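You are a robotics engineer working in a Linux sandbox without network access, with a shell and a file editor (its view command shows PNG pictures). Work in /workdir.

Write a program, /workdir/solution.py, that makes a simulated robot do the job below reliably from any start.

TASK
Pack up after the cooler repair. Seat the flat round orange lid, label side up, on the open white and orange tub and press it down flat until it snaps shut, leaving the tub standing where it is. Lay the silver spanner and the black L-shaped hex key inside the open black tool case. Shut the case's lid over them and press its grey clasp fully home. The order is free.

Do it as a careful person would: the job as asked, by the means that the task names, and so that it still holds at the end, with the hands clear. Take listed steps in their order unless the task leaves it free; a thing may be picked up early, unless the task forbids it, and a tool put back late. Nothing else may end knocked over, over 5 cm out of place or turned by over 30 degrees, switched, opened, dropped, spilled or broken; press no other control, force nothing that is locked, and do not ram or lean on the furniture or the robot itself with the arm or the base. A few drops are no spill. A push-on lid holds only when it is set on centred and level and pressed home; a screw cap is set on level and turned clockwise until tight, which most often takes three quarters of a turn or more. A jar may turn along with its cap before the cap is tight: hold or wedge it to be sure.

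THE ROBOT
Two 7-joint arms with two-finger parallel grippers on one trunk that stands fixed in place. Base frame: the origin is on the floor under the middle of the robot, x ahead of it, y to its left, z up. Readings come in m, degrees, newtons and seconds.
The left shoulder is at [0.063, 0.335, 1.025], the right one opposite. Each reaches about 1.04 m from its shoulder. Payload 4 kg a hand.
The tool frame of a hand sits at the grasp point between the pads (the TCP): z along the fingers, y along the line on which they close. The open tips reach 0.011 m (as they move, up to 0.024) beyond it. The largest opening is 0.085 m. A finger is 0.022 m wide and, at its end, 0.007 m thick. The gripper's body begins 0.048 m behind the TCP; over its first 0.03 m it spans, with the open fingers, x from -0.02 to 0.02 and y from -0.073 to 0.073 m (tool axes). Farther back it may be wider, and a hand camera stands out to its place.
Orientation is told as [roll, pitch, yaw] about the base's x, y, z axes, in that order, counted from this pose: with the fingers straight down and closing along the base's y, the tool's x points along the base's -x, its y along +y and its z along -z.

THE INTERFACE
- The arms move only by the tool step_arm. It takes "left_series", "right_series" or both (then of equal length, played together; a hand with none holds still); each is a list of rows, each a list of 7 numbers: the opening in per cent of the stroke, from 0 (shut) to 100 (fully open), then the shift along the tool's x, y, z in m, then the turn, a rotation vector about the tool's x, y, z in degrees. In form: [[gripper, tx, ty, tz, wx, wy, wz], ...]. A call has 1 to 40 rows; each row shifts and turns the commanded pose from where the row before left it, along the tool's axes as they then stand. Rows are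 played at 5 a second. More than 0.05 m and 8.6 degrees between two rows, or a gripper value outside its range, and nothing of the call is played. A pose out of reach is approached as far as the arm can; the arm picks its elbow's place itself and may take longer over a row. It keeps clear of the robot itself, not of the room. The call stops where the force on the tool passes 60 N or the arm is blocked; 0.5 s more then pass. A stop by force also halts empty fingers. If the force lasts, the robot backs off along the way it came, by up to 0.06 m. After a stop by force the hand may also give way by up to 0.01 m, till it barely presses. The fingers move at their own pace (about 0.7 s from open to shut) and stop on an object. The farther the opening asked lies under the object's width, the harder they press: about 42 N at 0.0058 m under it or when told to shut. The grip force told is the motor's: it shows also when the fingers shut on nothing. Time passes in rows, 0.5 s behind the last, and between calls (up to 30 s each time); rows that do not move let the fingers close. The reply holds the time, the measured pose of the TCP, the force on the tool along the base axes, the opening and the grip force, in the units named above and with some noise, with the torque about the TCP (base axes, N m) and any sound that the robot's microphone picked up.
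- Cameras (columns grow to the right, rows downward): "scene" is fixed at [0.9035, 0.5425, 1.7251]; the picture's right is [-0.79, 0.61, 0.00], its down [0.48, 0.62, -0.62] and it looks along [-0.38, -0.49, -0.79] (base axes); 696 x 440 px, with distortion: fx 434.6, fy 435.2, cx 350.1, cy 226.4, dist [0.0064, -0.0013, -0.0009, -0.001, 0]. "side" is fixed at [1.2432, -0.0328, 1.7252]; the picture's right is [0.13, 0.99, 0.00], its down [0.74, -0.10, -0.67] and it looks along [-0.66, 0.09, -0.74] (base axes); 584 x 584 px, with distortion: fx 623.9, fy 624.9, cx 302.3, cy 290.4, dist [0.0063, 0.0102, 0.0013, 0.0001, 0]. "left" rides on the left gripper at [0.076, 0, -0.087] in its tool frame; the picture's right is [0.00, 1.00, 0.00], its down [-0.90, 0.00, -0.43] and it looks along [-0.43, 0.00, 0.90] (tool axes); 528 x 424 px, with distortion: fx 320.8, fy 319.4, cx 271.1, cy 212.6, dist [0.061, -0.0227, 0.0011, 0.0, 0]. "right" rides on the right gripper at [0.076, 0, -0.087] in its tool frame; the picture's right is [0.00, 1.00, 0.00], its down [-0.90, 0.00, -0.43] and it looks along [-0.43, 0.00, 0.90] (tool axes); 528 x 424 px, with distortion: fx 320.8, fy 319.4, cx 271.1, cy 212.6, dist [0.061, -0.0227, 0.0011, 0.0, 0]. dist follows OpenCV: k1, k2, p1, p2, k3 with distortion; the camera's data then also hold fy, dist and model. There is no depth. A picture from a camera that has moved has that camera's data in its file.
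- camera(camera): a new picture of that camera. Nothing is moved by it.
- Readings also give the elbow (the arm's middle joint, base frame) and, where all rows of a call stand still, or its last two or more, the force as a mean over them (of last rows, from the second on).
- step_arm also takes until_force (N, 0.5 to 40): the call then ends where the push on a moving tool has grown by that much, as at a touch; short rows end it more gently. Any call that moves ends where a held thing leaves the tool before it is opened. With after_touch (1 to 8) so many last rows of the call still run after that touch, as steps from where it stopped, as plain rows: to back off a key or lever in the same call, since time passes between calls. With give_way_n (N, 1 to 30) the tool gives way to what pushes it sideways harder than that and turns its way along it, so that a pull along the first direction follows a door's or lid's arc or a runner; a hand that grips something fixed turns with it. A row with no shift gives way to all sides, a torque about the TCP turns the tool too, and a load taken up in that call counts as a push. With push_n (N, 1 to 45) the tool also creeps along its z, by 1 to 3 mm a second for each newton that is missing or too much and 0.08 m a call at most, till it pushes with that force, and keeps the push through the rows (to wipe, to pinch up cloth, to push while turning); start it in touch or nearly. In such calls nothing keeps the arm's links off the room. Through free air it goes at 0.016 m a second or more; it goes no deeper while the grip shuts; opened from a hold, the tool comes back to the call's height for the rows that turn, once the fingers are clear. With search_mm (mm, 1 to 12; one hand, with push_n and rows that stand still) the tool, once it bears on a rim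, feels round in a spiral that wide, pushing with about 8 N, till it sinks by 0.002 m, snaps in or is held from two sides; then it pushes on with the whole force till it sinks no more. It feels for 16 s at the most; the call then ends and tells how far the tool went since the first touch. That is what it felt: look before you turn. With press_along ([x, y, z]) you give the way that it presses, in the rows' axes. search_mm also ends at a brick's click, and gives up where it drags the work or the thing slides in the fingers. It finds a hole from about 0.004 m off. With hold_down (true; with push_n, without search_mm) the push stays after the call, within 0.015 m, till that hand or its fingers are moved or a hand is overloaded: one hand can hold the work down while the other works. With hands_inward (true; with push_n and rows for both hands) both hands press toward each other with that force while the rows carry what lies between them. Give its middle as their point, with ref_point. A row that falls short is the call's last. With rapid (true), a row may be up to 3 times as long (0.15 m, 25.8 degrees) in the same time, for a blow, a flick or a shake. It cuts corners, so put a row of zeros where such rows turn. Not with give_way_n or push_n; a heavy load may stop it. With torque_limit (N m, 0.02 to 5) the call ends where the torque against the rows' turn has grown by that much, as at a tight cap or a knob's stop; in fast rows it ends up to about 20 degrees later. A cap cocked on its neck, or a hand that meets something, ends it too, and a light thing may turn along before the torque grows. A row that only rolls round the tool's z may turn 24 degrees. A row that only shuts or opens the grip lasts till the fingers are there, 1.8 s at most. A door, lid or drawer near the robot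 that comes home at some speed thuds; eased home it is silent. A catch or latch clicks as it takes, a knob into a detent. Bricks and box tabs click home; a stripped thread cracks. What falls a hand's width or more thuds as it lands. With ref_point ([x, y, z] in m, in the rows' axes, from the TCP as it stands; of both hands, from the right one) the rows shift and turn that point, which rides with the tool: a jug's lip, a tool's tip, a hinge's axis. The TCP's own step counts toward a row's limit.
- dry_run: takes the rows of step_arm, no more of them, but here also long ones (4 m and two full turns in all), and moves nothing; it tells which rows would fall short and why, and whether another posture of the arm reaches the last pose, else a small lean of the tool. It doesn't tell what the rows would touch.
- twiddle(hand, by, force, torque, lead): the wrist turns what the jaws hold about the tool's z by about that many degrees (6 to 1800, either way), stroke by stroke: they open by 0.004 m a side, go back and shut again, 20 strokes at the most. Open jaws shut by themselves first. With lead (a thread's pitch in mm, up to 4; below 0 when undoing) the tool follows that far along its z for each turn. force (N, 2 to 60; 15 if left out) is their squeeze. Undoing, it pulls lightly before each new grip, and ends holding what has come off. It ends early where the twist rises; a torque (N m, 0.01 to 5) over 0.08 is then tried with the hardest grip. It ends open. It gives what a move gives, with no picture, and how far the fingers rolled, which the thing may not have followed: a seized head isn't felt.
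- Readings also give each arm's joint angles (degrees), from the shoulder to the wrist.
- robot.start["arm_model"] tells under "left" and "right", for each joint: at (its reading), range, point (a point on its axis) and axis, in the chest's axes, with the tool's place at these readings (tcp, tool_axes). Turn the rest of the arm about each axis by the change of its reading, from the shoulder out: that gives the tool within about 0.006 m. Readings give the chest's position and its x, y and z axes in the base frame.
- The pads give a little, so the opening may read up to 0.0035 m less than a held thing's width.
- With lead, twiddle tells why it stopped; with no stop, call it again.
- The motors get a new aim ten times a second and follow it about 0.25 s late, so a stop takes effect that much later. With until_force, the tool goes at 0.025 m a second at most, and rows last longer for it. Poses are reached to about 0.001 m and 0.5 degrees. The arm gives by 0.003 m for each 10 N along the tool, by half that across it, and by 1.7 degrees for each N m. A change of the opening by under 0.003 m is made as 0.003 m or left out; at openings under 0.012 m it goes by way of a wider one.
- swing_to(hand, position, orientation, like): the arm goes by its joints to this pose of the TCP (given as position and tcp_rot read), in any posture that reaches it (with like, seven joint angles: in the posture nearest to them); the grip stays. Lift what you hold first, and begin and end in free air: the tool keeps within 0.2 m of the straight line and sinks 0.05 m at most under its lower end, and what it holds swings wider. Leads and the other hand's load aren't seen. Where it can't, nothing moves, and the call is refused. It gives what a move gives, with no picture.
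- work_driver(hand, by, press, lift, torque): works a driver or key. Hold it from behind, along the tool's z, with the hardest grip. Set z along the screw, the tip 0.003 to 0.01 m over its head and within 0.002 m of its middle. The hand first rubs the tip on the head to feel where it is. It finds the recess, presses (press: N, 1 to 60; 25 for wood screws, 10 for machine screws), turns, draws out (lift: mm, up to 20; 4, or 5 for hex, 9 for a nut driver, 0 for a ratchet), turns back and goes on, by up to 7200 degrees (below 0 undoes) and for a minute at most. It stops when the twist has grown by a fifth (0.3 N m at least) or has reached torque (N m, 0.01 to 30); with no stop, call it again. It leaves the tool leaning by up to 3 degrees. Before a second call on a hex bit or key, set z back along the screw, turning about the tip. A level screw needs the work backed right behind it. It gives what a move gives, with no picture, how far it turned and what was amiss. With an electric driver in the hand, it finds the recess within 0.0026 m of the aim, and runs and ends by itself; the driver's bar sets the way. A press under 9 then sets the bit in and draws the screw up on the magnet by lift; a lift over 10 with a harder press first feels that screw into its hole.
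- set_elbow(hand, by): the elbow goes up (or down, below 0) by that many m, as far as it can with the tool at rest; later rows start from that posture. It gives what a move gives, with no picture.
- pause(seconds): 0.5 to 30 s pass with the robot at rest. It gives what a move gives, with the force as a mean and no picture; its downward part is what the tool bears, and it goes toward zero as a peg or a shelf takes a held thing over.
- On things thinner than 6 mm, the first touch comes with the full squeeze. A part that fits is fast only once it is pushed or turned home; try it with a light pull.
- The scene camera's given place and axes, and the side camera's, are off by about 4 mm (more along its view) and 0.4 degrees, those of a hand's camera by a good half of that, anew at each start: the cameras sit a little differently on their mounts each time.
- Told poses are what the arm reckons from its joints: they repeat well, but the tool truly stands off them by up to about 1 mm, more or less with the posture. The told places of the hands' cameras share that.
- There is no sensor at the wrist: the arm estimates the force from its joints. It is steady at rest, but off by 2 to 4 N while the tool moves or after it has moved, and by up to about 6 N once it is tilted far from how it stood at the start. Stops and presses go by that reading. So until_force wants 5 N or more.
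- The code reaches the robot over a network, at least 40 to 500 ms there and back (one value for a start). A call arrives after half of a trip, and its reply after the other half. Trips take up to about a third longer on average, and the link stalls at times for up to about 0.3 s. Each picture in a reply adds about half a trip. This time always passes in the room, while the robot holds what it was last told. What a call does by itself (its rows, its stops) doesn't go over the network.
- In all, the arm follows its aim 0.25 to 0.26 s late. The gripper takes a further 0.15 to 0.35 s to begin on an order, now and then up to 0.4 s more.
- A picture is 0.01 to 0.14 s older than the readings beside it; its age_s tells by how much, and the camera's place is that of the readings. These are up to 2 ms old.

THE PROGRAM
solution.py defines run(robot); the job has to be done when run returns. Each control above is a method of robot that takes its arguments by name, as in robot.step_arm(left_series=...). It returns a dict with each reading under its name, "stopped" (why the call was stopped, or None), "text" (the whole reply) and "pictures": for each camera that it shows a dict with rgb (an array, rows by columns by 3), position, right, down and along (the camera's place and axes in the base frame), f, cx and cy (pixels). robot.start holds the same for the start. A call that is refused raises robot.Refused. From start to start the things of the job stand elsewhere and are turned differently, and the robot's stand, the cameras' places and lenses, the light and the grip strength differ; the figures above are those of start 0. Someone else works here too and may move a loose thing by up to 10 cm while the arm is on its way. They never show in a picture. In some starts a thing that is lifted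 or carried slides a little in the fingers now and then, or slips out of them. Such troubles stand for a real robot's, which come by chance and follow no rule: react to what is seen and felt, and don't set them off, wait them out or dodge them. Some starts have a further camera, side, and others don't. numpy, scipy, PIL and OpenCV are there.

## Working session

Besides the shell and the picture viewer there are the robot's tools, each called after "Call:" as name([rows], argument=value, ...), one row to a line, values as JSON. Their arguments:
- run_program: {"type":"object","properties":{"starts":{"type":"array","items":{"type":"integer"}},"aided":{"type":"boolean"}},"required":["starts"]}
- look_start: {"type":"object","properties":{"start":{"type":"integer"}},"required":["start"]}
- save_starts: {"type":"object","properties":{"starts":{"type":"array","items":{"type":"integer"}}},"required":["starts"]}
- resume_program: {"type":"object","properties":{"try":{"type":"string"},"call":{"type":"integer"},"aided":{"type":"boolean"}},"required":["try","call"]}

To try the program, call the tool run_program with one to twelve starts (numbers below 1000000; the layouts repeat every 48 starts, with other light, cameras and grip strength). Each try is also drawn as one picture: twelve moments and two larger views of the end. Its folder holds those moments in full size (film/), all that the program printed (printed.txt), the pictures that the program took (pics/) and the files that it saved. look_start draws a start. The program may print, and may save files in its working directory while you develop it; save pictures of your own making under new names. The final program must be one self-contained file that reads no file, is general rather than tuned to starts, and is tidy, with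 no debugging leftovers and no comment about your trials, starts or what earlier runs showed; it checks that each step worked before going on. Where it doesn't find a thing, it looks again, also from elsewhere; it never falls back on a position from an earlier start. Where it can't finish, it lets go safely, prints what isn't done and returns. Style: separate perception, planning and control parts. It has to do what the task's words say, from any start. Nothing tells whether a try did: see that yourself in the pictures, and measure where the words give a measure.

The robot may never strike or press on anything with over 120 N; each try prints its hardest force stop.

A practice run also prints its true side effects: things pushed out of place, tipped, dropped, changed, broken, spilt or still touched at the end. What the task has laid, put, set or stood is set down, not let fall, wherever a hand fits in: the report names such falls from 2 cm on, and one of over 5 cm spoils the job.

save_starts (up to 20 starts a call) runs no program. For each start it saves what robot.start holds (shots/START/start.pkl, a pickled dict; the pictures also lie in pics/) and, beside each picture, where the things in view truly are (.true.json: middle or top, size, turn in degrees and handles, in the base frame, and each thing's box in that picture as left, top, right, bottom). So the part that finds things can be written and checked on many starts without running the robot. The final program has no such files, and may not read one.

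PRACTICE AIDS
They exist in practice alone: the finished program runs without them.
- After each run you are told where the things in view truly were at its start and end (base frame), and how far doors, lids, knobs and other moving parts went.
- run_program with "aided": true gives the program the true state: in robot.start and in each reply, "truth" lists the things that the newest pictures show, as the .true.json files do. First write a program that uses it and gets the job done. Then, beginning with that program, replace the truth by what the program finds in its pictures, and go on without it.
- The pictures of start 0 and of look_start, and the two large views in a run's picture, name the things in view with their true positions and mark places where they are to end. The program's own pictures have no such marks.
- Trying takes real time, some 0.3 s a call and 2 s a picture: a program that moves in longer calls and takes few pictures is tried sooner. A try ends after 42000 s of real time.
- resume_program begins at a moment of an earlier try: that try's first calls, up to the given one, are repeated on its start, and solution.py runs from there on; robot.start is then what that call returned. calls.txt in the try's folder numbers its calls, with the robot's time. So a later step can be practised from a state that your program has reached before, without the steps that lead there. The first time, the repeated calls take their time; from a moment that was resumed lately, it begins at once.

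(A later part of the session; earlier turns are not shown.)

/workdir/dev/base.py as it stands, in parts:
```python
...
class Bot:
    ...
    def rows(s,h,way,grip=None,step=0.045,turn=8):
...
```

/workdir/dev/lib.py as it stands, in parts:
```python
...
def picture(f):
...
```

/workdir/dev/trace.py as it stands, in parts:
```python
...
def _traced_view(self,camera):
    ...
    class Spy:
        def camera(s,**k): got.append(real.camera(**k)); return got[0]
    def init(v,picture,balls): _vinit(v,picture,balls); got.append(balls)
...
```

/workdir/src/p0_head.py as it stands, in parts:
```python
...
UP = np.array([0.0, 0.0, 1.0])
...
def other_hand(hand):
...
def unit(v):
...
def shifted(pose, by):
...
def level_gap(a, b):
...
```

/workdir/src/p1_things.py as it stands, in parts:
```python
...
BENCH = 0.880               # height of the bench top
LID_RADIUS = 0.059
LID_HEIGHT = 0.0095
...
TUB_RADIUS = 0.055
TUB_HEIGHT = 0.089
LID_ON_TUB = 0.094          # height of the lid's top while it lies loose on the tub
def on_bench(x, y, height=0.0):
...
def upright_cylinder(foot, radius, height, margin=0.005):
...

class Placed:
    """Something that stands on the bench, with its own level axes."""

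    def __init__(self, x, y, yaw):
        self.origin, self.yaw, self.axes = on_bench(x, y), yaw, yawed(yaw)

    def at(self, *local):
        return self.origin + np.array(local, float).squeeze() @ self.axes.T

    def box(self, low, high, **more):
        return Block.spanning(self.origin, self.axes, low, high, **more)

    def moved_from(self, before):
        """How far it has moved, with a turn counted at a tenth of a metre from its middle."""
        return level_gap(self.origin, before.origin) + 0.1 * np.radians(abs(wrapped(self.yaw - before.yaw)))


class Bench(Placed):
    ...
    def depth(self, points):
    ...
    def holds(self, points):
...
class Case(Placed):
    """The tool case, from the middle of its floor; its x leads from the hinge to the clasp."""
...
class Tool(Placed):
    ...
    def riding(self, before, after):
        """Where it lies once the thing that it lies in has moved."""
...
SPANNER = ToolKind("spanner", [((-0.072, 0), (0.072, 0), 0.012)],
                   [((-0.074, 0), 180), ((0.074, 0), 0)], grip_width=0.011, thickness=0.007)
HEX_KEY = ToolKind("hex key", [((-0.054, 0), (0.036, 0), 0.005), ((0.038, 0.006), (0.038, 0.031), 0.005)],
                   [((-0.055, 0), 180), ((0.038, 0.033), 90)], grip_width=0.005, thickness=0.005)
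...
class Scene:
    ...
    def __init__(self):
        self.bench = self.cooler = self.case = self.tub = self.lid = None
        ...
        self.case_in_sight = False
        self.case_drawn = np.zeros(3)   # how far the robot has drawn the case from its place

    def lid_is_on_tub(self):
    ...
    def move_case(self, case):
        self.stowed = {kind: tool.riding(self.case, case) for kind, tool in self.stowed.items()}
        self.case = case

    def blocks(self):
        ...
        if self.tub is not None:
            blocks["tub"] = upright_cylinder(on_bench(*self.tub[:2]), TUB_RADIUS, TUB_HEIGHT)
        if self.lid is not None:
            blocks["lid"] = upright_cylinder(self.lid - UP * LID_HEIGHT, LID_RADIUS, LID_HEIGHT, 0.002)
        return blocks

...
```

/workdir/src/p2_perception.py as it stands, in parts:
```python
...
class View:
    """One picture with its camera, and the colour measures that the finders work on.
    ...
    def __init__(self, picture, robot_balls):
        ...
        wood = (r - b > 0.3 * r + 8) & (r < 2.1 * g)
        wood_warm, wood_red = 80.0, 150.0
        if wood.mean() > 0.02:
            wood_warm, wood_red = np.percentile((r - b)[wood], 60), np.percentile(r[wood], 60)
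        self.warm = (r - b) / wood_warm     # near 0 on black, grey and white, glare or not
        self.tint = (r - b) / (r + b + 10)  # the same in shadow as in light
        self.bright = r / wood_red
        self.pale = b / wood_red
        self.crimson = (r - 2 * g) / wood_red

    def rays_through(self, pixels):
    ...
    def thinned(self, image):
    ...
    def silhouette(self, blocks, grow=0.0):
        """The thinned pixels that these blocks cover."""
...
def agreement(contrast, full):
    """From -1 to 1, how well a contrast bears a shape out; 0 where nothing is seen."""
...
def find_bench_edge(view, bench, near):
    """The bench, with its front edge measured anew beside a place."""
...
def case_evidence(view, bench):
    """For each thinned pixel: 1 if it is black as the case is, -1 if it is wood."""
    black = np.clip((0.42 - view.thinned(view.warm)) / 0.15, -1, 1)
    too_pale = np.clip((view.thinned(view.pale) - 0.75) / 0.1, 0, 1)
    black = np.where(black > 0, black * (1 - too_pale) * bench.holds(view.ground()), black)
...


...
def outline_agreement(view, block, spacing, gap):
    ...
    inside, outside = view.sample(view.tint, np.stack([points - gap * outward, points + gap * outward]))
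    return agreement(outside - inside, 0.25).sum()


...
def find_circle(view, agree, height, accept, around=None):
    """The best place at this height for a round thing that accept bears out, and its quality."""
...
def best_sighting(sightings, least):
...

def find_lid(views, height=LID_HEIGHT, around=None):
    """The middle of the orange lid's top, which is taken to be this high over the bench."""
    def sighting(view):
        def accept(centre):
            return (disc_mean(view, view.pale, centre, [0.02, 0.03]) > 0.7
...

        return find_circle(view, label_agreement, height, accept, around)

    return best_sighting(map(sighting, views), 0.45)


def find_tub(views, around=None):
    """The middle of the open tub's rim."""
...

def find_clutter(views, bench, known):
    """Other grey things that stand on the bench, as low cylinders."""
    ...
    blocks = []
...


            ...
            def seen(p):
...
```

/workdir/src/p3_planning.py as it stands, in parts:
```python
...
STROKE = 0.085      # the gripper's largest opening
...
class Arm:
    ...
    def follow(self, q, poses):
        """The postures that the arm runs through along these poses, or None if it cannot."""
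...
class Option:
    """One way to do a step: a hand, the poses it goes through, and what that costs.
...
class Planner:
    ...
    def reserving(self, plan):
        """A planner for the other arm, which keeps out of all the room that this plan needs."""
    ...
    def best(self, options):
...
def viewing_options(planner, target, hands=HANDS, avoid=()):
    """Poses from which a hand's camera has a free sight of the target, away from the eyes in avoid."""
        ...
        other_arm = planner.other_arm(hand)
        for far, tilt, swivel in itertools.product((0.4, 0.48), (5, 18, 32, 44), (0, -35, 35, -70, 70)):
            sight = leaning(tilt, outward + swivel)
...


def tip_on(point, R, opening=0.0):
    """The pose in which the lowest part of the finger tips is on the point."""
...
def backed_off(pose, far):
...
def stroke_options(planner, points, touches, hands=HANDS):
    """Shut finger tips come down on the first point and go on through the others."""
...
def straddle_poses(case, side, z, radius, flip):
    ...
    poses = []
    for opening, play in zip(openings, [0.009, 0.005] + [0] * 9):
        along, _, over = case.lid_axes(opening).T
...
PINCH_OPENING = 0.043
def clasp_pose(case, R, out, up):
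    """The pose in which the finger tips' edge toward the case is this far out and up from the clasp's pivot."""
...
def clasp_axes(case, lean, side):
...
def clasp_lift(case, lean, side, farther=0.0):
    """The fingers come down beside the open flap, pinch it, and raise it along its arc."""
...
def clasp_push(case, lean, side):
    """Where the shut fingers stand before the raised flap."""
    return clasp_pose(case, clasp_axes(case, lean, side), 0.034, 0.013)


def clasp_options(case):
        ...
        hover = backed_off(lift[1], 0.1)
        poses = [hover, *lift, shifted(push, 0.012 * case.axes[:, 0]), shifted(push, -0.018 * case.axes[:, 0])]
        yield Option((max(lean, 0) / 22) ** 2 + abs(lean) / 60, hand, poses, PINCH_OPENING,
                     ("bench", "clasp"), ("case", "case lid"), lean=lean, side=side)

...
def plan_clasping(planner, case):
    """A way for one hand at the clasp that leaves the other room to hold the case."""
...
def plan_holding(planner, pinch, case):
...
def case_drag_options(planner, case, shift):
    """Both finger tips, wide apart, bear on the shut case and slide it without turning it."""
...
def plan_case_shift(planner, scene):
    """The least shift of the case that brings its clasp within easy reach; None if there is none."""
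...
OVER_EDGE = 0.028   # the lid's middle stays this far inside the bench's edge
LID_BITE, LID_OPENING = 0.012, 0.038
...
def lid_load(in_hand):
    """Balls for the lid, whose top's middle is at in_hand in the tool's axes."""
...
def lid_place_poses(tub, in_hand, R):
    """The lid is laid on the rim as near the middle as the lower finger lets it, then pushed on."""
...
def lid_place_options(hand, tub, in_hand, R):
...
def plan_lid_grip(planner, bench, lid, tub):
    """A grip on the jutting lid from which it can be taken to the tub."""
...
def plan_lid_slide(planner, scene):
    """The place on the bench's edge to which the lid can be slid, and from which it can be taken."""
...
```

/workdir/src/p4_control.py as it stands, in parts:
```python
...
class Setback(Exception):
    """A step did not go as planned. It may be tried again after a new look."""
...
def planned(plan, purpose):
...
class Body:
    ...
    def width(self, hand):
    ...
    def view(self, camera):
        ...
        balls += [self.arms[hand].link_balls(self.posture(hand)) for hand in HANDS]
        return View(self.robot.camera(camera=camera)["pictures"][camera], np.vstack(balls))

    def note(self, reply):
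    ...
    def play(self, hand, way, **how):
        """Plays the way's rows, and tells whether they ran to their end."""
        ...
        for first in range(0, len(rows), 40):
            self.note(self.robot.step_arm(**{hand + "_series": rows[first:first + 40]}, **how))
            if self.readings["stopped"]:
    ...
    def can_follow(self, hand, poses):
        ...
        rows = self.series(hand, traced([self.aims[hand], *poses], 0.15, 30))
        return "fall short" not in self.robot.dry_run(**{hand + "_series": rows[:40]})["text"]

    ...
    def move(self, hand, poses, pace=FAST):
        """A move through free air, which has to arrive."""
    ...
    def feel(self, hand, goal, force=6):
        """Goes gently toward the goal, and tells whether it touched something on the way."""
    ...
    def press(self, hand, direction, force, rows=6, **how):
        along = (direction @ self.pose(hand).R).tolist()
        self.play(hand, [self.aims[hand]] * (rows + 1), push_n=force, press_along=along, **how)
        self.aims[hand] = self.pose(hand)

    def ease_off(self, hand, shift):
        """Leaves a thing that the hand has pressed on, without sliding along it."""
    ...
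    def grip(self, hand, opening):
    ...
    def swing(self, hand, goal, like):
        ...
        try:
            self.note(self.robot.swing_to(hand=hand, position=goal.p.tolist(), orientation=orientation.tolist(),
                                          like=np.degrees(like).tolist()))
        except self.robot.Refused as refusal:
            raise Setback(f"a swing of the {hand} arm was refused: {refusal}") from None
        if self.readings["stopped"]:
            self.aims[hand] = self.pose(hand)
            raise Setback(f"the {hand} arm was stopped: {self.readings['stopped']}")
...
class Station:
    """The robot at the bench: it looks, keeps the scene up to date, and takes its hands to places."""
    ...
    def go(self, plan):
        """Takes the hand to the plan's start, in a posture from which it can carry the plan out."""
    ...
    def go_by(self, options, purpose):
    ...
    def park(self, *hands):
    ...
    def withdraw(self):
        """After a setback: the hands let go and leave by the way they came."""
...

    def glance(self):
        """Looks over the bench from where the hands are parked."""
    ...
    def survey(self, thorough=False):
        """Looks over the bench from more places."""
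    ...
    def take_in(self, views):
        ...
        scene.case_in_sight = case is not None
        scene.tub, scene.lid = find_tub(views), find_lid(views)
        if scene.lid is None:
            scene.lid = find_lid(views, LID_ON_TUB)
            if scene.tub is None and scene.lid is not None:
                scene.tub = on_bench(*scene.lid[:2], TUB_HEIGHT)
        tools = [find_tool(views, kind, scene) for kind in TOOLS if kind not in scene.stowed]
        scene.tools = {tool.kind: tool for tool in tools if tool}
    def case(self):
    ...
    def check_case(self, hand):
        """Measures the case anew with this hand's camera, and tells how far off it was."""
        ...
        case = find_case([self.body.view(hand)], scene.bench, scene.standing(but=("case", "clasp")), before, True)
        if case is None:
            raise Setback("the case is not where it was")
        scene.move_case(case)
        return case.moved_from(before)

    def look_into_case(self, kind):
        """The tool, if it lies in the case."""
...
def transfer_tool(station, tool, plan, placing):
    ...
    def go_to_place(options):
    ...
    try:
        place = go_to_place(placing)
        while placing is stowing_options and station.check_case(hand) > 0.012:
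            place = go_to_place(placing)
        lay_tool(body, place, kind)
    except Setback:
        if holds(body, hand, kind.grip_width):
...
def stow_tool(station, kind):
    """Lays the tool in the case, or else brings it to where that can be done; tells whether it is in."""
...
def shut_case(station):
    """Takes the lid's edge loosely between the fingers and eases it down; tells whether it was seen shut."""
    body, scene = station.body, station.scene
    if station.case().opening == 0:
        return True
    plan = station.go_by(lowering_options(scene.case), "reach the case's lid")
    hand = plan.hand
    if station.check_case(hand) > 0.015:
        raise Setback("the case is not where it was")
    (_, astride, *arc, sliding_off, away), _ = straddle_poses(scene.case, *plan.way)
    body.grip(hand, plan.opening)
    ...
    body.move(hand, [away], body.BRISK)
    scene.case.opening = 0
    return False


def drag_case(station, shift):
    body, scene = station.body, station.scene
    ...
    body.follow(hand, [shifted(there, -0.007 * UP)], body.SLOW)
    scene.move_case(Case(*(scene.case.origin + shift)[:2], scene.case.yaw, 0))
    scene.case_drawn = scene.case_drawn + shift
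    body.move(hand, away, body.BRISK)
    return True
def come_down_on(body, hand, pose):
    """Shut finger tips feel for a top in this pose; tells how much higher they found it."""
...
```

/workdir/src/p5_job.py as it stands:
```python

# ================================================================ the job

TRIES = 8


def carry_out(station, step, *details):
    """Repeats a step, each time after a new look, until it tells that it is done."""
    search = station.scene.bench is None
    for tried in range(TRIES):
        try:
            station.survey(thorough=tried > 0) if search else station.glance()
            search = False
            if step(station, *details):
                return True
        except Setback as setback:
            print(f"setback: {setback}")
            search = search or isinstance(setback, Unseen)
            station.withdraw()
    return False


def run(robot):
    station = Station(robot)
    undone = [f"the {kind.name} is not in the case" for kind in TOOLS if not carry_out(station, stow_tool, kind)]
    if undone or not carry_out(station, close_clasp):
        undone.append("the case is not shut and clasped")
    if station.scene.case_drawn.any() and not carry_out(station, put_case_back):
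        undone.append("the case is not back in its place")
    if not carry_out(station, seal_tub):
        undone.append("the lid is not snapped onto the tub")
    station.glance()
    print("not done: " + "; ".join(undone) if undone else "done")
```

```bash
cd /workdir && cat dev/t_survey.py; ls -d runs/01[2-5]* | tr '\n' ' '; ls runs/015_start0 runs/015_start0/pics
```

```text
exec(open('/workdir/dev/lib.py').read())
ims=[]
for n in eval(sys.argv[1]):
    d=f'runs/015_start{n}'; T=json.load(open(d+'/truth.json')); V=[hand_view(f) for f in sorted(glob.glob(d+'/pics/*t.png')) if '000_' not in f]
    t=[time.time()]; tk=lambda:t.append(time.time())
    bench=find_bench(V); tk(); cool=find_cooler(V,bench); tk(); lid=find_lid(V); tub=find_tub(V); tk()
    oth=list(cool.blocks().values()); case=find_case(V,bench,oth); tk(); tc=true_case(T)
    mm=lambda a,b:'none' if a is None else str(np.round((np.array(a)[:2]-np.array(b)[:2])*1000).astype(int))
    o=f'{n} bench {bench.origin[:2].round(3)} {bench.yaw:.1f} cool {(cool.origin-bench.origin)[:2].round(3)} {cool.yaw:.0f} lid {mm(lid,T["lid"]["centre"]) if "lid" in T else lid[:2].round(3)} tub {mm(tub,T["hand cleaner tub"]["centre"])} '
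    o+=f'case {mm(case.origin,tc.origin)} {wrap(case.yaw-tc.yaw):.1f} {case.opening-tc.opening:.0f} ' if case else 'NO CASE '
    oth+=list((case or tc).blocks().values()); pts=[]
    for k in(SPANNER,HEX_KEY):
        tl=find_tool(V,k,oth); tt=T[k.name]; c=np.array(tt['centre'])+(yawed(tt['yaw'])@[0.007,-0.0155,0] if k is HEX_KEY else 0)
        o+=f'{k.name[:2]} '+(f'{mm(tl.origin,c)} {wrap(tl.yaw-tt["yaw"],180):.0f}' if tl else 'NONE')+f' {DEBUG} '
        if tl: pts.append(tl.outline())
    tk()
    if lid is not None: oth.append(upright_cylinder(on_bench(*lid[:2]),LID_RADIUS,LID_HEIGHT))
    if tub is not None: oth.append(upright_cylinder(on_bench(*tub[:2]),TUB_RADIUS,TUB_HEIGHT))
    cl=find_clutter(V,bench,oth); print(o,len(cl),np.diff(t).round(1) if n==0 else '')
    ims.append(np.hstack([draw(v,oth+cl+list(bench.blocks().values())[:1],pts) for v in V]))
cv2.imwrite('tmp/m1.png',np.vstack(ims[:4]))
runs/012_start0 runs/013_start0 runs/014_start1 runs/014_start18 runs/014_start29 runs/014_start9 runs/015_start0 runs/015_start1 runs/015_start10 runs/015_start11 runs/015_start2 runs/015_start3 runs/015_start4 runs/015_start5 runs/015_start6 runs/015_start7 runs/015_start8 runs/015_start9 runs/015_start0:
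calls.txt
film
film.png
pics
printed.txt
solution.py
truth.json

runs/015_start0/pics:
000_left.json
000_left.png
000_right.json
000_right.png
000_scene.json
000_scene.png
000_side.json
000_side.png
003_right.json
003_right.png
006_left.json
006_left.png
008_left.json
008_left.png
009_scene.json
009_scene.png
```

```bash
cd /workdir && python3 - <<'EOF'
def sub(p, pairs):
    s=open(p).read()
    for a,b in pairs:
        assert s.count(a)==1,(p,s.count(a),a)
        s=s.replace(a,b)
    open(p,'w').write(s)
def cut(p,a,b,new):
    s=open(p).read(); i=s.index(a); j=s.index(b,i) if b else len(s); open(p,'w').write(s[:i]+new+s[j:])

sub('src/p1_things.py',[
("""        self.case_drawn = np.zeros(3)   # how far the robot has drawn the case from its place
""","""        self.case_home = None       # where the case is to be left
        self.case_handled = False   # whether the robot has touched it since it was last seen
"""),
("""        self.stowed = {kind: tool.riding(self.case, case) for kind, tool in self.stowed.items()}
        self.case = case
""","""        if self.case is None:
            self.case_home = case.origin
        elif not self.case_handled and level_gap(case.origin, self.case.origin) > 0.02:
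            self.case_home = self.case_home + case.origin - self.case.origin    # someone else wants it there
        self.stowed = {kind: tool.riding(self.case, case) for kind, tool in self.stowed.items()}
        self.case, self.case_handled = case, False
"""),
])
sub('src/p2_perception.py',[
("""        wood_warm, wood_red = 80.0, 150.0
        if wood.mean() > 0.02:
            wood_warm, wood_red = np.percentile((r - b)[wood], 60), np.percentile(r[wood], 60)
""","""        tint = (r - b) / (r + b + 10)
        wood_warm, wood_tint, wood_red = 80.0, 0.5, 150.0
        if wood.mean() > 0.02:
            wood_warm, wood_tint, wood_red = (np.percentile(image[wood], 60) for image in (r - b, tint, r))
"""),
("""        self.tint = (r - b) / (r + b + 10)  # the same in shadow as in light
""","""        self.tint = tint / wood_tint        # likewise, but near 1 on the wood even in deep shadow
"""),
("""    black = np.clip((0.42 - view.thinned(view.warm)) / 0.15, -1, 1)
""","""    black = np.clip(np.minimum(0.42 - view.thinned(view.warm), 0.7 - view.thinned(view.tint)) / 0.15, -1, 1)
"""),
("agreement(outside - inside, 0.25).sum()","agreement(outside - inside, 0.5).sum()"),
('''def find_lid(views, height=LID_HEIGHT, around=None):
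    """The middle of the orange lid's top, which is taken to be this high over the bench."""
    def sighting(view):
''','''def find_lid(views, heights=(LID_HEIGHT, LID_ON_TUB), around=None):
    """The middle of the orange lid's top, at that of these heights over the bench which fits its size."""
    def sighting(view, height):
'''),
("""        return find_circle(view, label_agreement, height, accept, around)

    return best_sighting(map(sighting, views), 0.45)
""","""        return find_circle(view, label_agreement, height, accept, around)

    return best_sighting(itertools.starmap(sighting, itertools.product(views, heights)), 0.45)
"""),
('''def find_clutter(''','''def looks_unchanged(before, after, thing, hiding):
    """Whether two pictures from one place show the same where a thing stood and is not hidden."""
    change = after.thinned(after.tint - before.tint)[after.silhouette([thing]) & ~after.silhouette(hiding, 0.002)]
    change = np.abs(change[np.isfinite(change)])
    return len(change) < 10 or np.mean(change > 0.45) < 0.25


def find_clutter('''),
])
sub('src/p3_planning.py',[
("itertools.product((0.4, 0.48), (5, 18, 32, 44), (0, -35, 35, -70, 70))","itertools.product((0.4, 0.5, 0.62, 0.74), (5, 18, 32, 44, 54), (0, -35, 35, -70, 70))"),
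("[0.009, 0.005] + [0] * 9","[0.017, 0.008] + [0] * 9"),
("""    return clasp_pose(case, clasp_axes(case, lean, side), 0.034, 0.013)
""","""    return clasp_pose(case, clasp_axes(case, lean, side), 0.04, 0.013 if lean > 0 else 0.018)
"""),
("""        poses = [hover, *lift, shifted(push, 0.012 * case.axes[:, 0]), shifted(push, -0.018 * case.axes[:, 0])]
        yield Option((max(lean, 0) / 22) ** 2 + abs(lean) / 60, hand, poses, PINCH_OPENING,
""","""        poses = [hover, *lift, shifted(push, 0.006 * case.axes[:, 0]), shifted(push, -0.024 * case.axes[:, 0])]
        slant = abs(lean - side * 21)   # of the camera's sight of the flap
        yield Option((max(lean, 0) / 22) ** 2 + abs(lean) / 60 + (slant / 60) ** 2, hand, poses, PINCH_OPENING,
"""),
])
p='src/p4_control.py'
sub(p,[
("""        return View(self.robot.camera(camera=camera)["pictures"][camera], np.vstack(balls))
""","""        return View(self.call("camera", camera=camera)["pictures"][camera], np.vstack(balls))

    def call(self, control, **arguments):
        try:
            return getattr(self.robot, control)(**arguments)
        except self.robot.Refused as refusal:
            raise Setback(f"{control} was refused: {refusal}") from None
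"""),
("""self.note(self.robot.step_arm(**{hand + "_series": rows[first:first + 40]}, **how))""","""self.note(self.call("step_arm", **{hand + "_series": rows[first:first + 40]}, **how))"""),
("""self.robot.dry_run(**{hand + "_series": rows[:40]})["text"]""","""self.call("dry_run", **{hand + "_series": rows[:40]})["text"]"""),
("""        along = (direction @ self.pose(hand).R).tolist()
        self.play(hand, [self.aims[hand]] * (rows + 1), push_n=force, press_along=along, **how)
        self.aims[hand] = self.pose(hand)
""","""        \"\"\"Presses on the spot, and tells whether the arm could keep the force up.\"\"\"
        along = (direction @ self.pose(hand).R).tolist()
        kept = self.play(hand, [self.aims[hand]] * (rows + 1), push_n=force, press_along=along, **how)
        self.aims[hand] = self.pose(hand)
        return kept
"""),
("""        try:
            self.note(self.robot.swing_to(hand=hand, position=goal.p.tolist(), orientation=orientation.tolist(),
                                          like=np.degrees(like).tolist()))
        except self.robot.Refused as refusal:
            raise Setback(f"a swing of the {hand} arm was refused: {refusal}") from None
""","""        self.note(self.call("swing_to", hand=hand, position=goal.p.tolist(), orientation=orientation.tolist(),
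                            like=np.degrees(like).tolist()))
"""),
("""        scene.tub, scene.lid = find_tub(views), find_lid(views)
        if scene.lid is None:
            scene.lid = find_lid(views, LID_ON_TUB)
            if scene.tub is None and scene.lid is not None:
                scene.tub = on_bench(*scene.lid[:2], TUB_HEIGHT)
""","""        scene.lid = find_lid(views)
        if not scene.lid_is_on_tub():
            scene.tub = find_tub(views)
        elif scene.tub is None or level_gap(scene.tub, scene.lid) > 0.03:
            scene.tub = on_bench(*scene.lid[:2], TUB_HEIGHT)
"""),
("""        place = go_to_place(placing)
        while placing is stowing_options and station.check_case(hand) > 0.012:
            place = go_to_place(placing)
""","""        place = go_to_place(placing)
        if placing is stowing_options and station.check_case(hand) > 0.012:
            place = go_to_place(placing)
            station.confirm_case(hand)
"""),
('''    def look_into_case(self, kind):''','''    def confirm_case(self, hand):
        """The last look before the hand goes to the case."""
        if self.check_case(hand) > 0.02:
            raise Setback("the case is not where it was")
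        self.scene.case_handled = True

    def look_into_case(self, kind):'''),
('''        if case is None:
            raise Setback("the case is not where it was")
''','''        if case is None:
            raise Setback("the case is not seen from close by")
'''),
("""    if station.check_case(hand) > 0.015:
        raise Setback("the case is not where it was")
    (_, astride""","""    station.confirm_case(hand)
    (_, astride"""),
])
cut(p,"def drag_case(station, shift):",None,'''def come_down_on(body, hand, pose, name, slack=0.005):
    """The finger tips feel for a top, which they should find in this pose."""
    body.move(hand, [shifted(pose, 0.016 * UP)], body.BRISK)
    body.feel(hand, shifted(pose, -0.01 * UP))
    if abs(body.pose(hand).p[2] - pose.p[2]) > slack:
        raise Setback(f"the {name} is not felt where it should be")


def draw_along(body, hand, shift, depth):
    """The finger tips bear on what they touch, by aiming this deep into it, and slide it."""
    bearing = shifted(body.pose(hand), -depth * UP)
    drawn = shifted(bearing, shift + 0.003 * unit(shift))   # the arm lags under the drag
    body.follow(hand, [bearing, drawn], 0.006)
    return drawn


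def drag_case(station, shift):
    body, scene = station.body, station.scene
    plan = station.go_by(case_drag_options(station.planner(), station.case(), shift), "slide the case")
    hand, (_, _, down, _, *away) = plan.hand, plan.poses
    station.confirm_case(hand)
    body.grip(hand, plan.opening)
    come_down_on(body, hand, down, "shut case", 0.007)
    draw_along(body, hand, shift, 0.012)
    scene.move_case(Case(*(scene.case.origin + shift)[:2], scene.case.yaw, 0), by_robot=True)
    body.move(hand, away, body.BRISK)


def hold_case(station, pinch):
    """The other hand bears on the shut lid, so that the case stays put when its clasp is pressed."""
    body = station.body
    plan = station.go(planned(plan_holding(station.planner(), pinch, station.scene.case), "hold the case"))
    body.grip(plan.hand, 0)
    come_down_on(body, plan.hand, plan.poses[-1], "shut case")
    station.scene.case_handled = True
    for force in (38, 30, 24):      # as hard as the arm can in this posture
        body.press(plan.hand, -UP, force - 12)
        if body.press(plan.hand, -UP, force, hold_down=True):
            return plan
    raise Setback("the case cannot be held down")


def raise_flap(body, case, pinch):
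    """Pinches the flap lightly and swings it up, unless it stands up already."""
    hand = pinch.hand
    above, beside, *arc = clasp_lift(case, pinch.lean, pinch.side)
    body.grip(hand, PINCH_OPENING)
    body.move(hand, [above], body.BRISK)
    if body.feel(hand, beside, 8):
        raise Setback("the fingers met something over the clasp")
    body.grip(hand, Case.FLAP_WIDTH - 0.0025)
    if body.width(hand) > Case.FLAP_WIDTH + 0.004:
        raise Setback("the fingers hold something wider than the clasp")
    if body.width(hand) > Case.FLAP_WIDTH - 0.002:
        body.follow(hand, arc, 0.002)
    body.grip(hand, PINCH_OPENING)


def press_clasp(body, case, pinch):
    """Presses ever harder on the raised flap, until it clicks or the case slides off."""
    hand, ahead = pinch.hand, case.axes[:, 0]
    before = clasp_push(case, pinch.lean, pinch.side)
    body.move(hand, [shifted(before, 0.006 * ahead)], body.SLOW)
    body.grip(hand, 0)
    body.feel(hand, shifted(before, -0.04 * ahead), 8)
    for force in (13, 19, 25, 31, 38, 45):
        if "click" in body.sounds or (before.p - body.pose(hand).p) @ ahead > 0.06:
            break
        body.press(hand, unit(-ahead - 0.25 * UP), force)
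    print("clasp force", force)
    body.ease_off(hand, 0.04 * unit(ahead + 0.25 * UP))
    body.move(hand, pinch.poses[:1], body.BRISK)


def close_clasp(station):
    """Does the next thing toward a clasped case, and tells whether the clasp has clicked home."""
    body, scene = station.body, station.scene
    if station.case().opening > 0:
        shut_case(station)
        return False
    shift = planned(plan_case_shift(station.planner(), scene), "reach the clasp")
    if shift.any():
        drag_case(station, shift)
        return False
    pinch = station.go(planned(plan_clasping(station.planner(), scene.case), "reach the clasp"))
    station.confirm_case(pinch.hand)
    hold = hold_case(station, pinch)
    station.confirm_case(pinch.hand)
    body.sounds.clear()
    with station.forgiving(lambda: "click" in body.sounds):
        raise_flap(body, scene.case, pinch)
        press_clasp(body, scene.case, pinch)
        body.ease_off(hold.hand, 0.05 * UP)
        body.move(hold.hand, hold.poses[:1], body.BRISK)
    if "click" not in body.sounds:
        raise Setback("the clasp did not click")
    return True


def put_case_back(station):
    """Slides the case back if the robot has moved it, and tells whether it was seen in its place."""
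    shift = station.scene.case_home - station.case().origin
    if np.linalg.norm(shift) < 0.02:
        return True
    drag_case(station, shift)
    return False


# ---------------------------------------------------------------- the orange lid

def slide_lid(station):
    """Draws the lid with a finger tip until its rim juts over the bench's edge."""
    body, scene = station.body, station.scene
    goal = planned(plan_lid_slide(station.planner(), scene), "take the lid")
    plan = station.go_by(stroke_options(station.planner(), [scene.lid, goal], ("lid", "bench")), "slide the lid")
    hand, R = plan.hand, plan.poses[0].R
    for _ in range(4):
        view = body.view(hand)
        lid = find_lid([view], [LID_HEIGHT], scene.lid)
        if lid is None or level_gap(lid, scene.lid) > 0.025:
            raise Setback("the lid is not where it was")
        scene.lid, scene.bench = lid, find_bench_edge(view, scene.bench, goal)
        if abs(scene.bench.depth(lid) - OVER_EDGE) < 0.005 and level_gap(lid, goal) < 0.02:
            return station.park(hand)
        goal = goal - (scene.bench.depth(goal) - OVER_EDGE) * scene.bench.axes[:, 0]
        body.grip(hand, 0)
        come_down_on(body, hand, tip_on(lid, R), "lid")
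        drawn = draw_along(body, hand, goal - lid, 0.003)
        body.move(hand, [shifted(drawn, 0.02 * UP), backed_off(drawn, 0.12)], body.BRISK)
        body.grip(hand, STROKE)
        scene.lid = goal
    raise Setback("the lid does not follow the finger")


def take_lid(station):
    """Takes the jutting lid by its rim; gives the plan, and the lid's place in the hand's axes."""
    body, scene = station.body, station.scene
    plan = station.go(planned(plan_lid_grip(station.planner(), scene.bench, scene.lid, scene.tub), "take the lid"))
    hand, (_, grip, *lifted) = plan.hand, plan.poses
    body.grip(hand, plan.opening)
    if body.feel(hand, grip, 8):
        raise Setback("the fingers met something at the lid")
    body.grip(hand, 0)
    if not holds(body, hand, LID_HEIGHT):
        raise Setback("the lid is not in the fingers")
    body.move(hand, lifted, body.SLOW)
    in_hand, scene.lid = (scene.lid - grip.p) @ grip.R, None
    return plan, in_hand


def see_held_lid(body, hand, in_hand, view):
    """The lid's place in the hand's axes as this picture shows it, or None."""
    pose = body.pose(hand)
    expected = pose.p + pose.R @ in_hand
    lid = find_lid([view], [expected[2] - BENCH], expected)
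    return None if lid is None else (lid - pose.p) @ pose.R


def bring_lid(station, hand, in_hand):
    """Brings the lid beside the tub, where the other hand's camera sees both; gives them and the picture."""
    body, scene, watcher = station.body, station.scene, other_hand(hand)
    R, eyes = body.aims[hand].R, []
    for _ in range(4):
        plan = station.go_by(lid_place_options(hand, scene.tub, in_hand, R), "bring the lid to the tub")
        planner = station.planner().reserving(plan)
        station.go(planned(planner.best(viewing_options(planner, scene.tub, [watcher], eyes)), "watch the lid"))
        view = body.view(watcher)
        held, tub = see_held_lid(body, hand, in_hand, view), find_tub([view])
        if held is None or tub is None:
            eyes.append(view.eye)
        elif level_gap(tub, scene.tub) < 0.02:
            return held, tub, view
        else:
            in_hand, scene.tub = held, tub
        station.park(watcher)
    raise Setback("lid and tub are not seen side by side")


def lower_lid(station, hand, in_hand):
    """Lowers the lid onto the tub's rim, watched all the way; gives the tub and the poses that follow."""
    body = station.body
    in_hand, tub, first_view = bring_lid(station, hand, in_hand)
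    R = body.aims[hand].R
    body.move(hand, lid_place_poses(tub, in_hand, R)[1:2], body.SLOW)
    held = see_held_lid(body, hand, in_hand, body.view(other_hand(hand)))
    in_hand = in_hand if held is None else held
    hover, above, laid, *rest = lid_place_poses(tub, in_hand, R)
    body.move(hand, [above], body.SLOW)
    body.feel(hand, laid, 8)
    hiding = [lid_block(pose.p + R @ in_hand) for pose in (hover, laid)]
    tub_stands = looks_unchanged(first_view, body.view(other_hand(hand)), tub_block(tub), hiding)
    if not (tub_stands and holds(body, hand, LID_HEIGHT)):
        body.move(hand, [above, shifted(hover, 0.02 * UP)], body.SLOW)
        raise Setback("the lid has slipped out" if tub_stands else "the tub is not where it was")
    return tub, rest


def return_lid(station, taking, in_hand):
    """Lays the held lid back on the bench's edge."""
    hand, way_back = taking.hand, taking.poses[:0:-1]
    station.park(other_hand(hand))
    station.go_by([Option(0, hand, way_back, LID_OPENING, ("bench",), load=lid_load(in_hand))], "put the lid back")
    station.body.move(hand, way_back[1:], station.body.SLOW)
    station.at_work[hand] = taking


def lay_lid(station):
    """Carries the lid to the tub, lays it on the rim and pushes it on into its seat."""
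    body, scene = station.body, station.scene
    taking, in_hand = take_lid(station)
    hand = taking.hand
    try:
        tub, (clear, before, pushed, away) = lower_lid(station, hand, in_hand)
    except Setback:
        if holds(body, hand, LID_HEIGHT):
            return_lid(station, taking, in_hand)
        raise
    body.grip(hand, LID_OPENING)
    body.move(hand, [clear], body.SLOW)
    body.grip(hand, 0)
    body.move(hand, [before], body.SLOW)
    body.follow(hand, [pushed], 0.002, until_force=10)
    body.move(hand, [before, away], body.SLOW)
    lid = seen(find_lid([body.view(other_hand(hand))], [LID_ON_TUB], tub), "lid")
    print("lid off", (lid - tub).round(4))
    if level_gap(lid, tub) > 0.03:
        raise Setback("the lid is not on the tub")
    scene.lid = scene.tub + lid - tub
    station.park(other_hand(hand), hand)


def press_lid(station):
    """A finger tip draws the loose lid to the tub's middle, if it is not there, and presses it until it snaps."""
    body, scene = station.body, station.scene
    to_middle = (scene.tub - scene.lid) * (1, 1, 0)
    plan = station.go_by(stroke_options(station.planner(), [scene.lid], ("lid", "tub")), "press the lid")
    hand, R = plan.hand, plan.poses[0].R
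    lid = find_lid([body.view(hand)], [LID_ON_TUB], scene.lid)
    if lid is None or level_gap(lid, scene.lid) > 0.02:
        raise Setback("the tub is not where it was")
    body.sounds.clear()
    with station.forgiving(lambda: "snap" in body.sounds):
        body.grip(hand, 0)
        come_down_on(body, hand, tip_on(lid + to_middle, R), "lid", 0.008)
        if np.linalg.norm(to_middle) > 0.003:
            draw_along(body, hand, to_middle, 0.003)
        for force in (15, 22, 28, 33, 39, 45):
            if not body.press(hand, -UP, force) or "snap" in body.sounds:
                break
        print("pressed", force, body.sounds)
        body.ease_off(hand, 0.04 * UP)
        body.move(hand, plan.poses[-2:], body.BRISK)
    if "snap" not in body.sounds:
        raise Setback("the lid did not snap")


def seal_tub(station):
    """Puts the lid on the tub, if it is not there, and snaps it shut."""
    seen(station.scene.lid, "lid")
    seen(station.scene.tub, "tub")
    if not station.scene.lid_is_on_tub():
        slide_lid(station)
        lay_lid(station)
    press_lid(station)
    return True
''')
sub(p,[
('''    """Takes the lid's edge loosely between the fingers and eases it down; tells whether it was seen shut."""
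    body, scene = station.body, station.scene
    if station.case().opening == 0:
        return True
''','''    """Takes the lid's edge loosely between the fingers and eases it down."""
    body, scene = station.body, station.scene
'''),
("""    scene.case.opening = 0
    return False
""","""    scene.case.opening = 0
"""),
('''    def glance(self):''','''    @contextlib.contextmanager
    def forgiving(self, is_done):
        """A setback that comes when the step's aim is met only makes the hands withdraw."""
        try:
            yield
        except Setback:
            if not is_done():
                raise
            self.withdraw()

    def glance(self):'''),
("    scene.move_case(Case(*(scene.case.origin + shift)[:2], scene.case.yaw, 0), by_robot=True)\n","    scene.move_case(Case(*(scene.case.origin + shift)[:2], scene.case.yaw, 0))\n    scene.case_handled = True\n"),
])
sub('src/p1_things.py',[
('''class Placed:''','''def tub_block(rim):
    return upright_cylinder(on_bench(*rim[:2]), TUB_RADIUS, TUB_HEIGHT)


def lid_block(top):
    return upright_cylinder(top - UP * LID_HEIGHT, LID_RADIUS, LID_HEIGHT, margin=0.002)


class Placed:'''),
("upright_cylinder(on_bench(*self.tub[:2]), TUB_RADIUS, TUB_HEIGHT)","tub_block(self.tub)"),
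("upright_cylinder(self.lid - UP * LID_HEIGHT, LID_RADIUS, LID_HEIGHT, 0.002)","lid_block(self.lid)"),
])
open('src/p5_job.py','w').write('''

# ================================================================ the job

TRIES, ROUNDS = 7, 2


def carry_out(station, step):
    """Repeats a step, each time after a new look, until it tells that it is done."""
    search = station.scene.bench is None
    for tried in range(TRIES):
        try:
            if search:
                station.survey(thorough=tried > 0)
            else:
                station.glance()
            search = False
            if step(station):
                return True
        except Setback as setback:
            print(f"setback: {setback}")
            search = search or isinstance(setback, Unseen)
            station.withdraw()
    return False


Step = namedtuple("Step", "action needs if_undone")

STOW_SPANNER = Step(lambda station: stow_tool(station, SPANNER), (), "the spanner is not in the case")
STOW_HEX_KEY = Step(lambda station: stow_tool(station, HEX_KEY), (), "the hex key is not in the case")
CLOSE_CASE = Step(close_clasp, (STOW_SPANNER, STOW_HEX_KEY), "the case is not shut and clasped")
SEAL_TUB = Step(seal_tub, (), "the lid is not snapped onto the tub")


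def run(robot):
    station = Station(robot)
    undone, case_in_place = [STOW_SPANNER, STOW_HEX_KEY, CLOSE_CASE, SEAL_TUB], True
    for step in undone * ROUNDS:
        if step in undone and not any(needed in undone for needed in step.needs):
            if carry_out(station, step.action):
                undone.remove(step)
            if step is CLOSE_CASE:
                case_in_place = carry_out(station, put_case_back)
    with contextlib.suppress(Setback):
        station.park()
    faults = [step.if_undone for step in undone] + ["the case is not back in its place"] * (not case_in_place)
    print("not done: " + "; ".join(faults) if faults else "done")
''')
EOF
sed -i 's/def camera(s,\*\*k)/Refused=real.Refused\n        def camera(s,**k)/' dev/trace.py; ./mk.sh dev/trace.py; python3 dev/t_lid.py 0 1 8 15 26; python3 dev/t_fit.py | tail -7
```

```text
0 left (-35, -1) tub [0.89 0.26 0.97] straight 56 1.91 6.6s
1 left (35, 1) tub [0.67 0.44 0.97] straight 36 None 1.9s
   {'far': 36} least stretch 0.886
8 left (35, 1) tub [0.56 0.48 0.97] straight 36 None 2.7s
   {'far': 36} least stretch 0.864
15 left (35, 1) tub [0.61 0.46 0.97] straight 40 None 2.7s
   {'far': 40} least stretch 0.812
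26 left (35, -1) tub [0.88 0.08 0.97] straight 40 None 2.2s
   {'far': 40} least stretch 0.763
transfer_tool      n=18 mean [ 0.7 -0.4 -0.2  0.4 -0.5 -0. ] rms [1.2 4.1 1.7 3.1 9.1 7. ] max [ 2.8  9.2  5.5  6.9 20.2 20. ]
glance             n=10 mean [-2.1 -0.5  0.1  0.1 -2.5 -0.7] rms [ 4.1  1.1  0.2  4.  13.4  1.2] max [ 8.1  2.3  0.3  9.2 30.8  2.6]
shut_case          n=10 mean [-3.1 -2.3  0.4  0.  -3.1 -3.3] rms [5.7 4.6 1.3 2.3 7.1 5.3] max [ 8.5  5.8  2.2  3.5 17.4  9. ]
glance shut        n=32 mean [-3.8 -0.7 -0.1  0.  -3.8 -1.1] rms [5.7 1.4 0.4 0.  5.7 1.9] max [8.4 2.6 0.8 0.  8.4 3.3]
close_clasp shut   n=22 mean [ 0.9  0.3 -0.1  0.   0.8  0.2] rms [3.2 3.2 0.7 0.  3.2 1.9] max [7.5 6.6 1.5 0.  7.5 4. ]
drag_case shut     n=12 mean [-1.7 -1.7 -0.5  0.  -1.7 -2.8] rms [4.2 3.  1.2 0.  4.2 3.6] max [8.1 5.1 3.7 0.  8.1 7.7]
0.19339721477948701
```

```bash
cd /workdir && ls && wc -l src/* dev/* && cat mk.sh
```

```text
dev
last.sh
mk.sh
mont.py
pics
runs
shots
solution.py
src
start0
summ.py
tmp
   132 src/p0_head.py
   204 src/p1_things.py
   449 src/p2_perception.py
   720 src/p3_planning.py
   653 src/p4_control.py
    47 src/p5_job.py
   115 dev/base.py
    33 dev/diag.py
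    36 dev/e1.py
    23 dev/e2.py
    27 dev/e3.py
    29 dev/e4.py
    23 dev/e5.py
    24 dev/e6.py
    27 dev/e7.py
    12 dev/e8.py
    22 dev/j1.py
    17 dev/j2.py
    11 dev/j3.py
    16 dev/j4.py
    24 dev/lay.py
    34 dev/lib.py
    16 dev/t_cal.py
    13 dev/t_case.py
    18 dev/t_cool.py
    18 dev/t_crop.py
    11 dev/t_feat.py
    29 dev/t_fit.py
     8 dev/t_fit2.py
    10 dev/t_flap.py
    10 dev/t_fp.py
    26 dev/t_hand.py
    12 dev/t_lid.py
    19 dev/t_plan.py
     7 dev/t_px.py
     7 dev/t_show.py
    21 dev/t_survey.py
    18 dev/t_tri.py
    44 dev/trace.py
  2965 total
#!/bin/bash
cd /workdir; cat src/p*.py "$@" > solution.py; python3 -m pyflakes solution.py 2>/dev/null | head; python3 -c "import ast;ast.parse(open('solution.py').read())"
```

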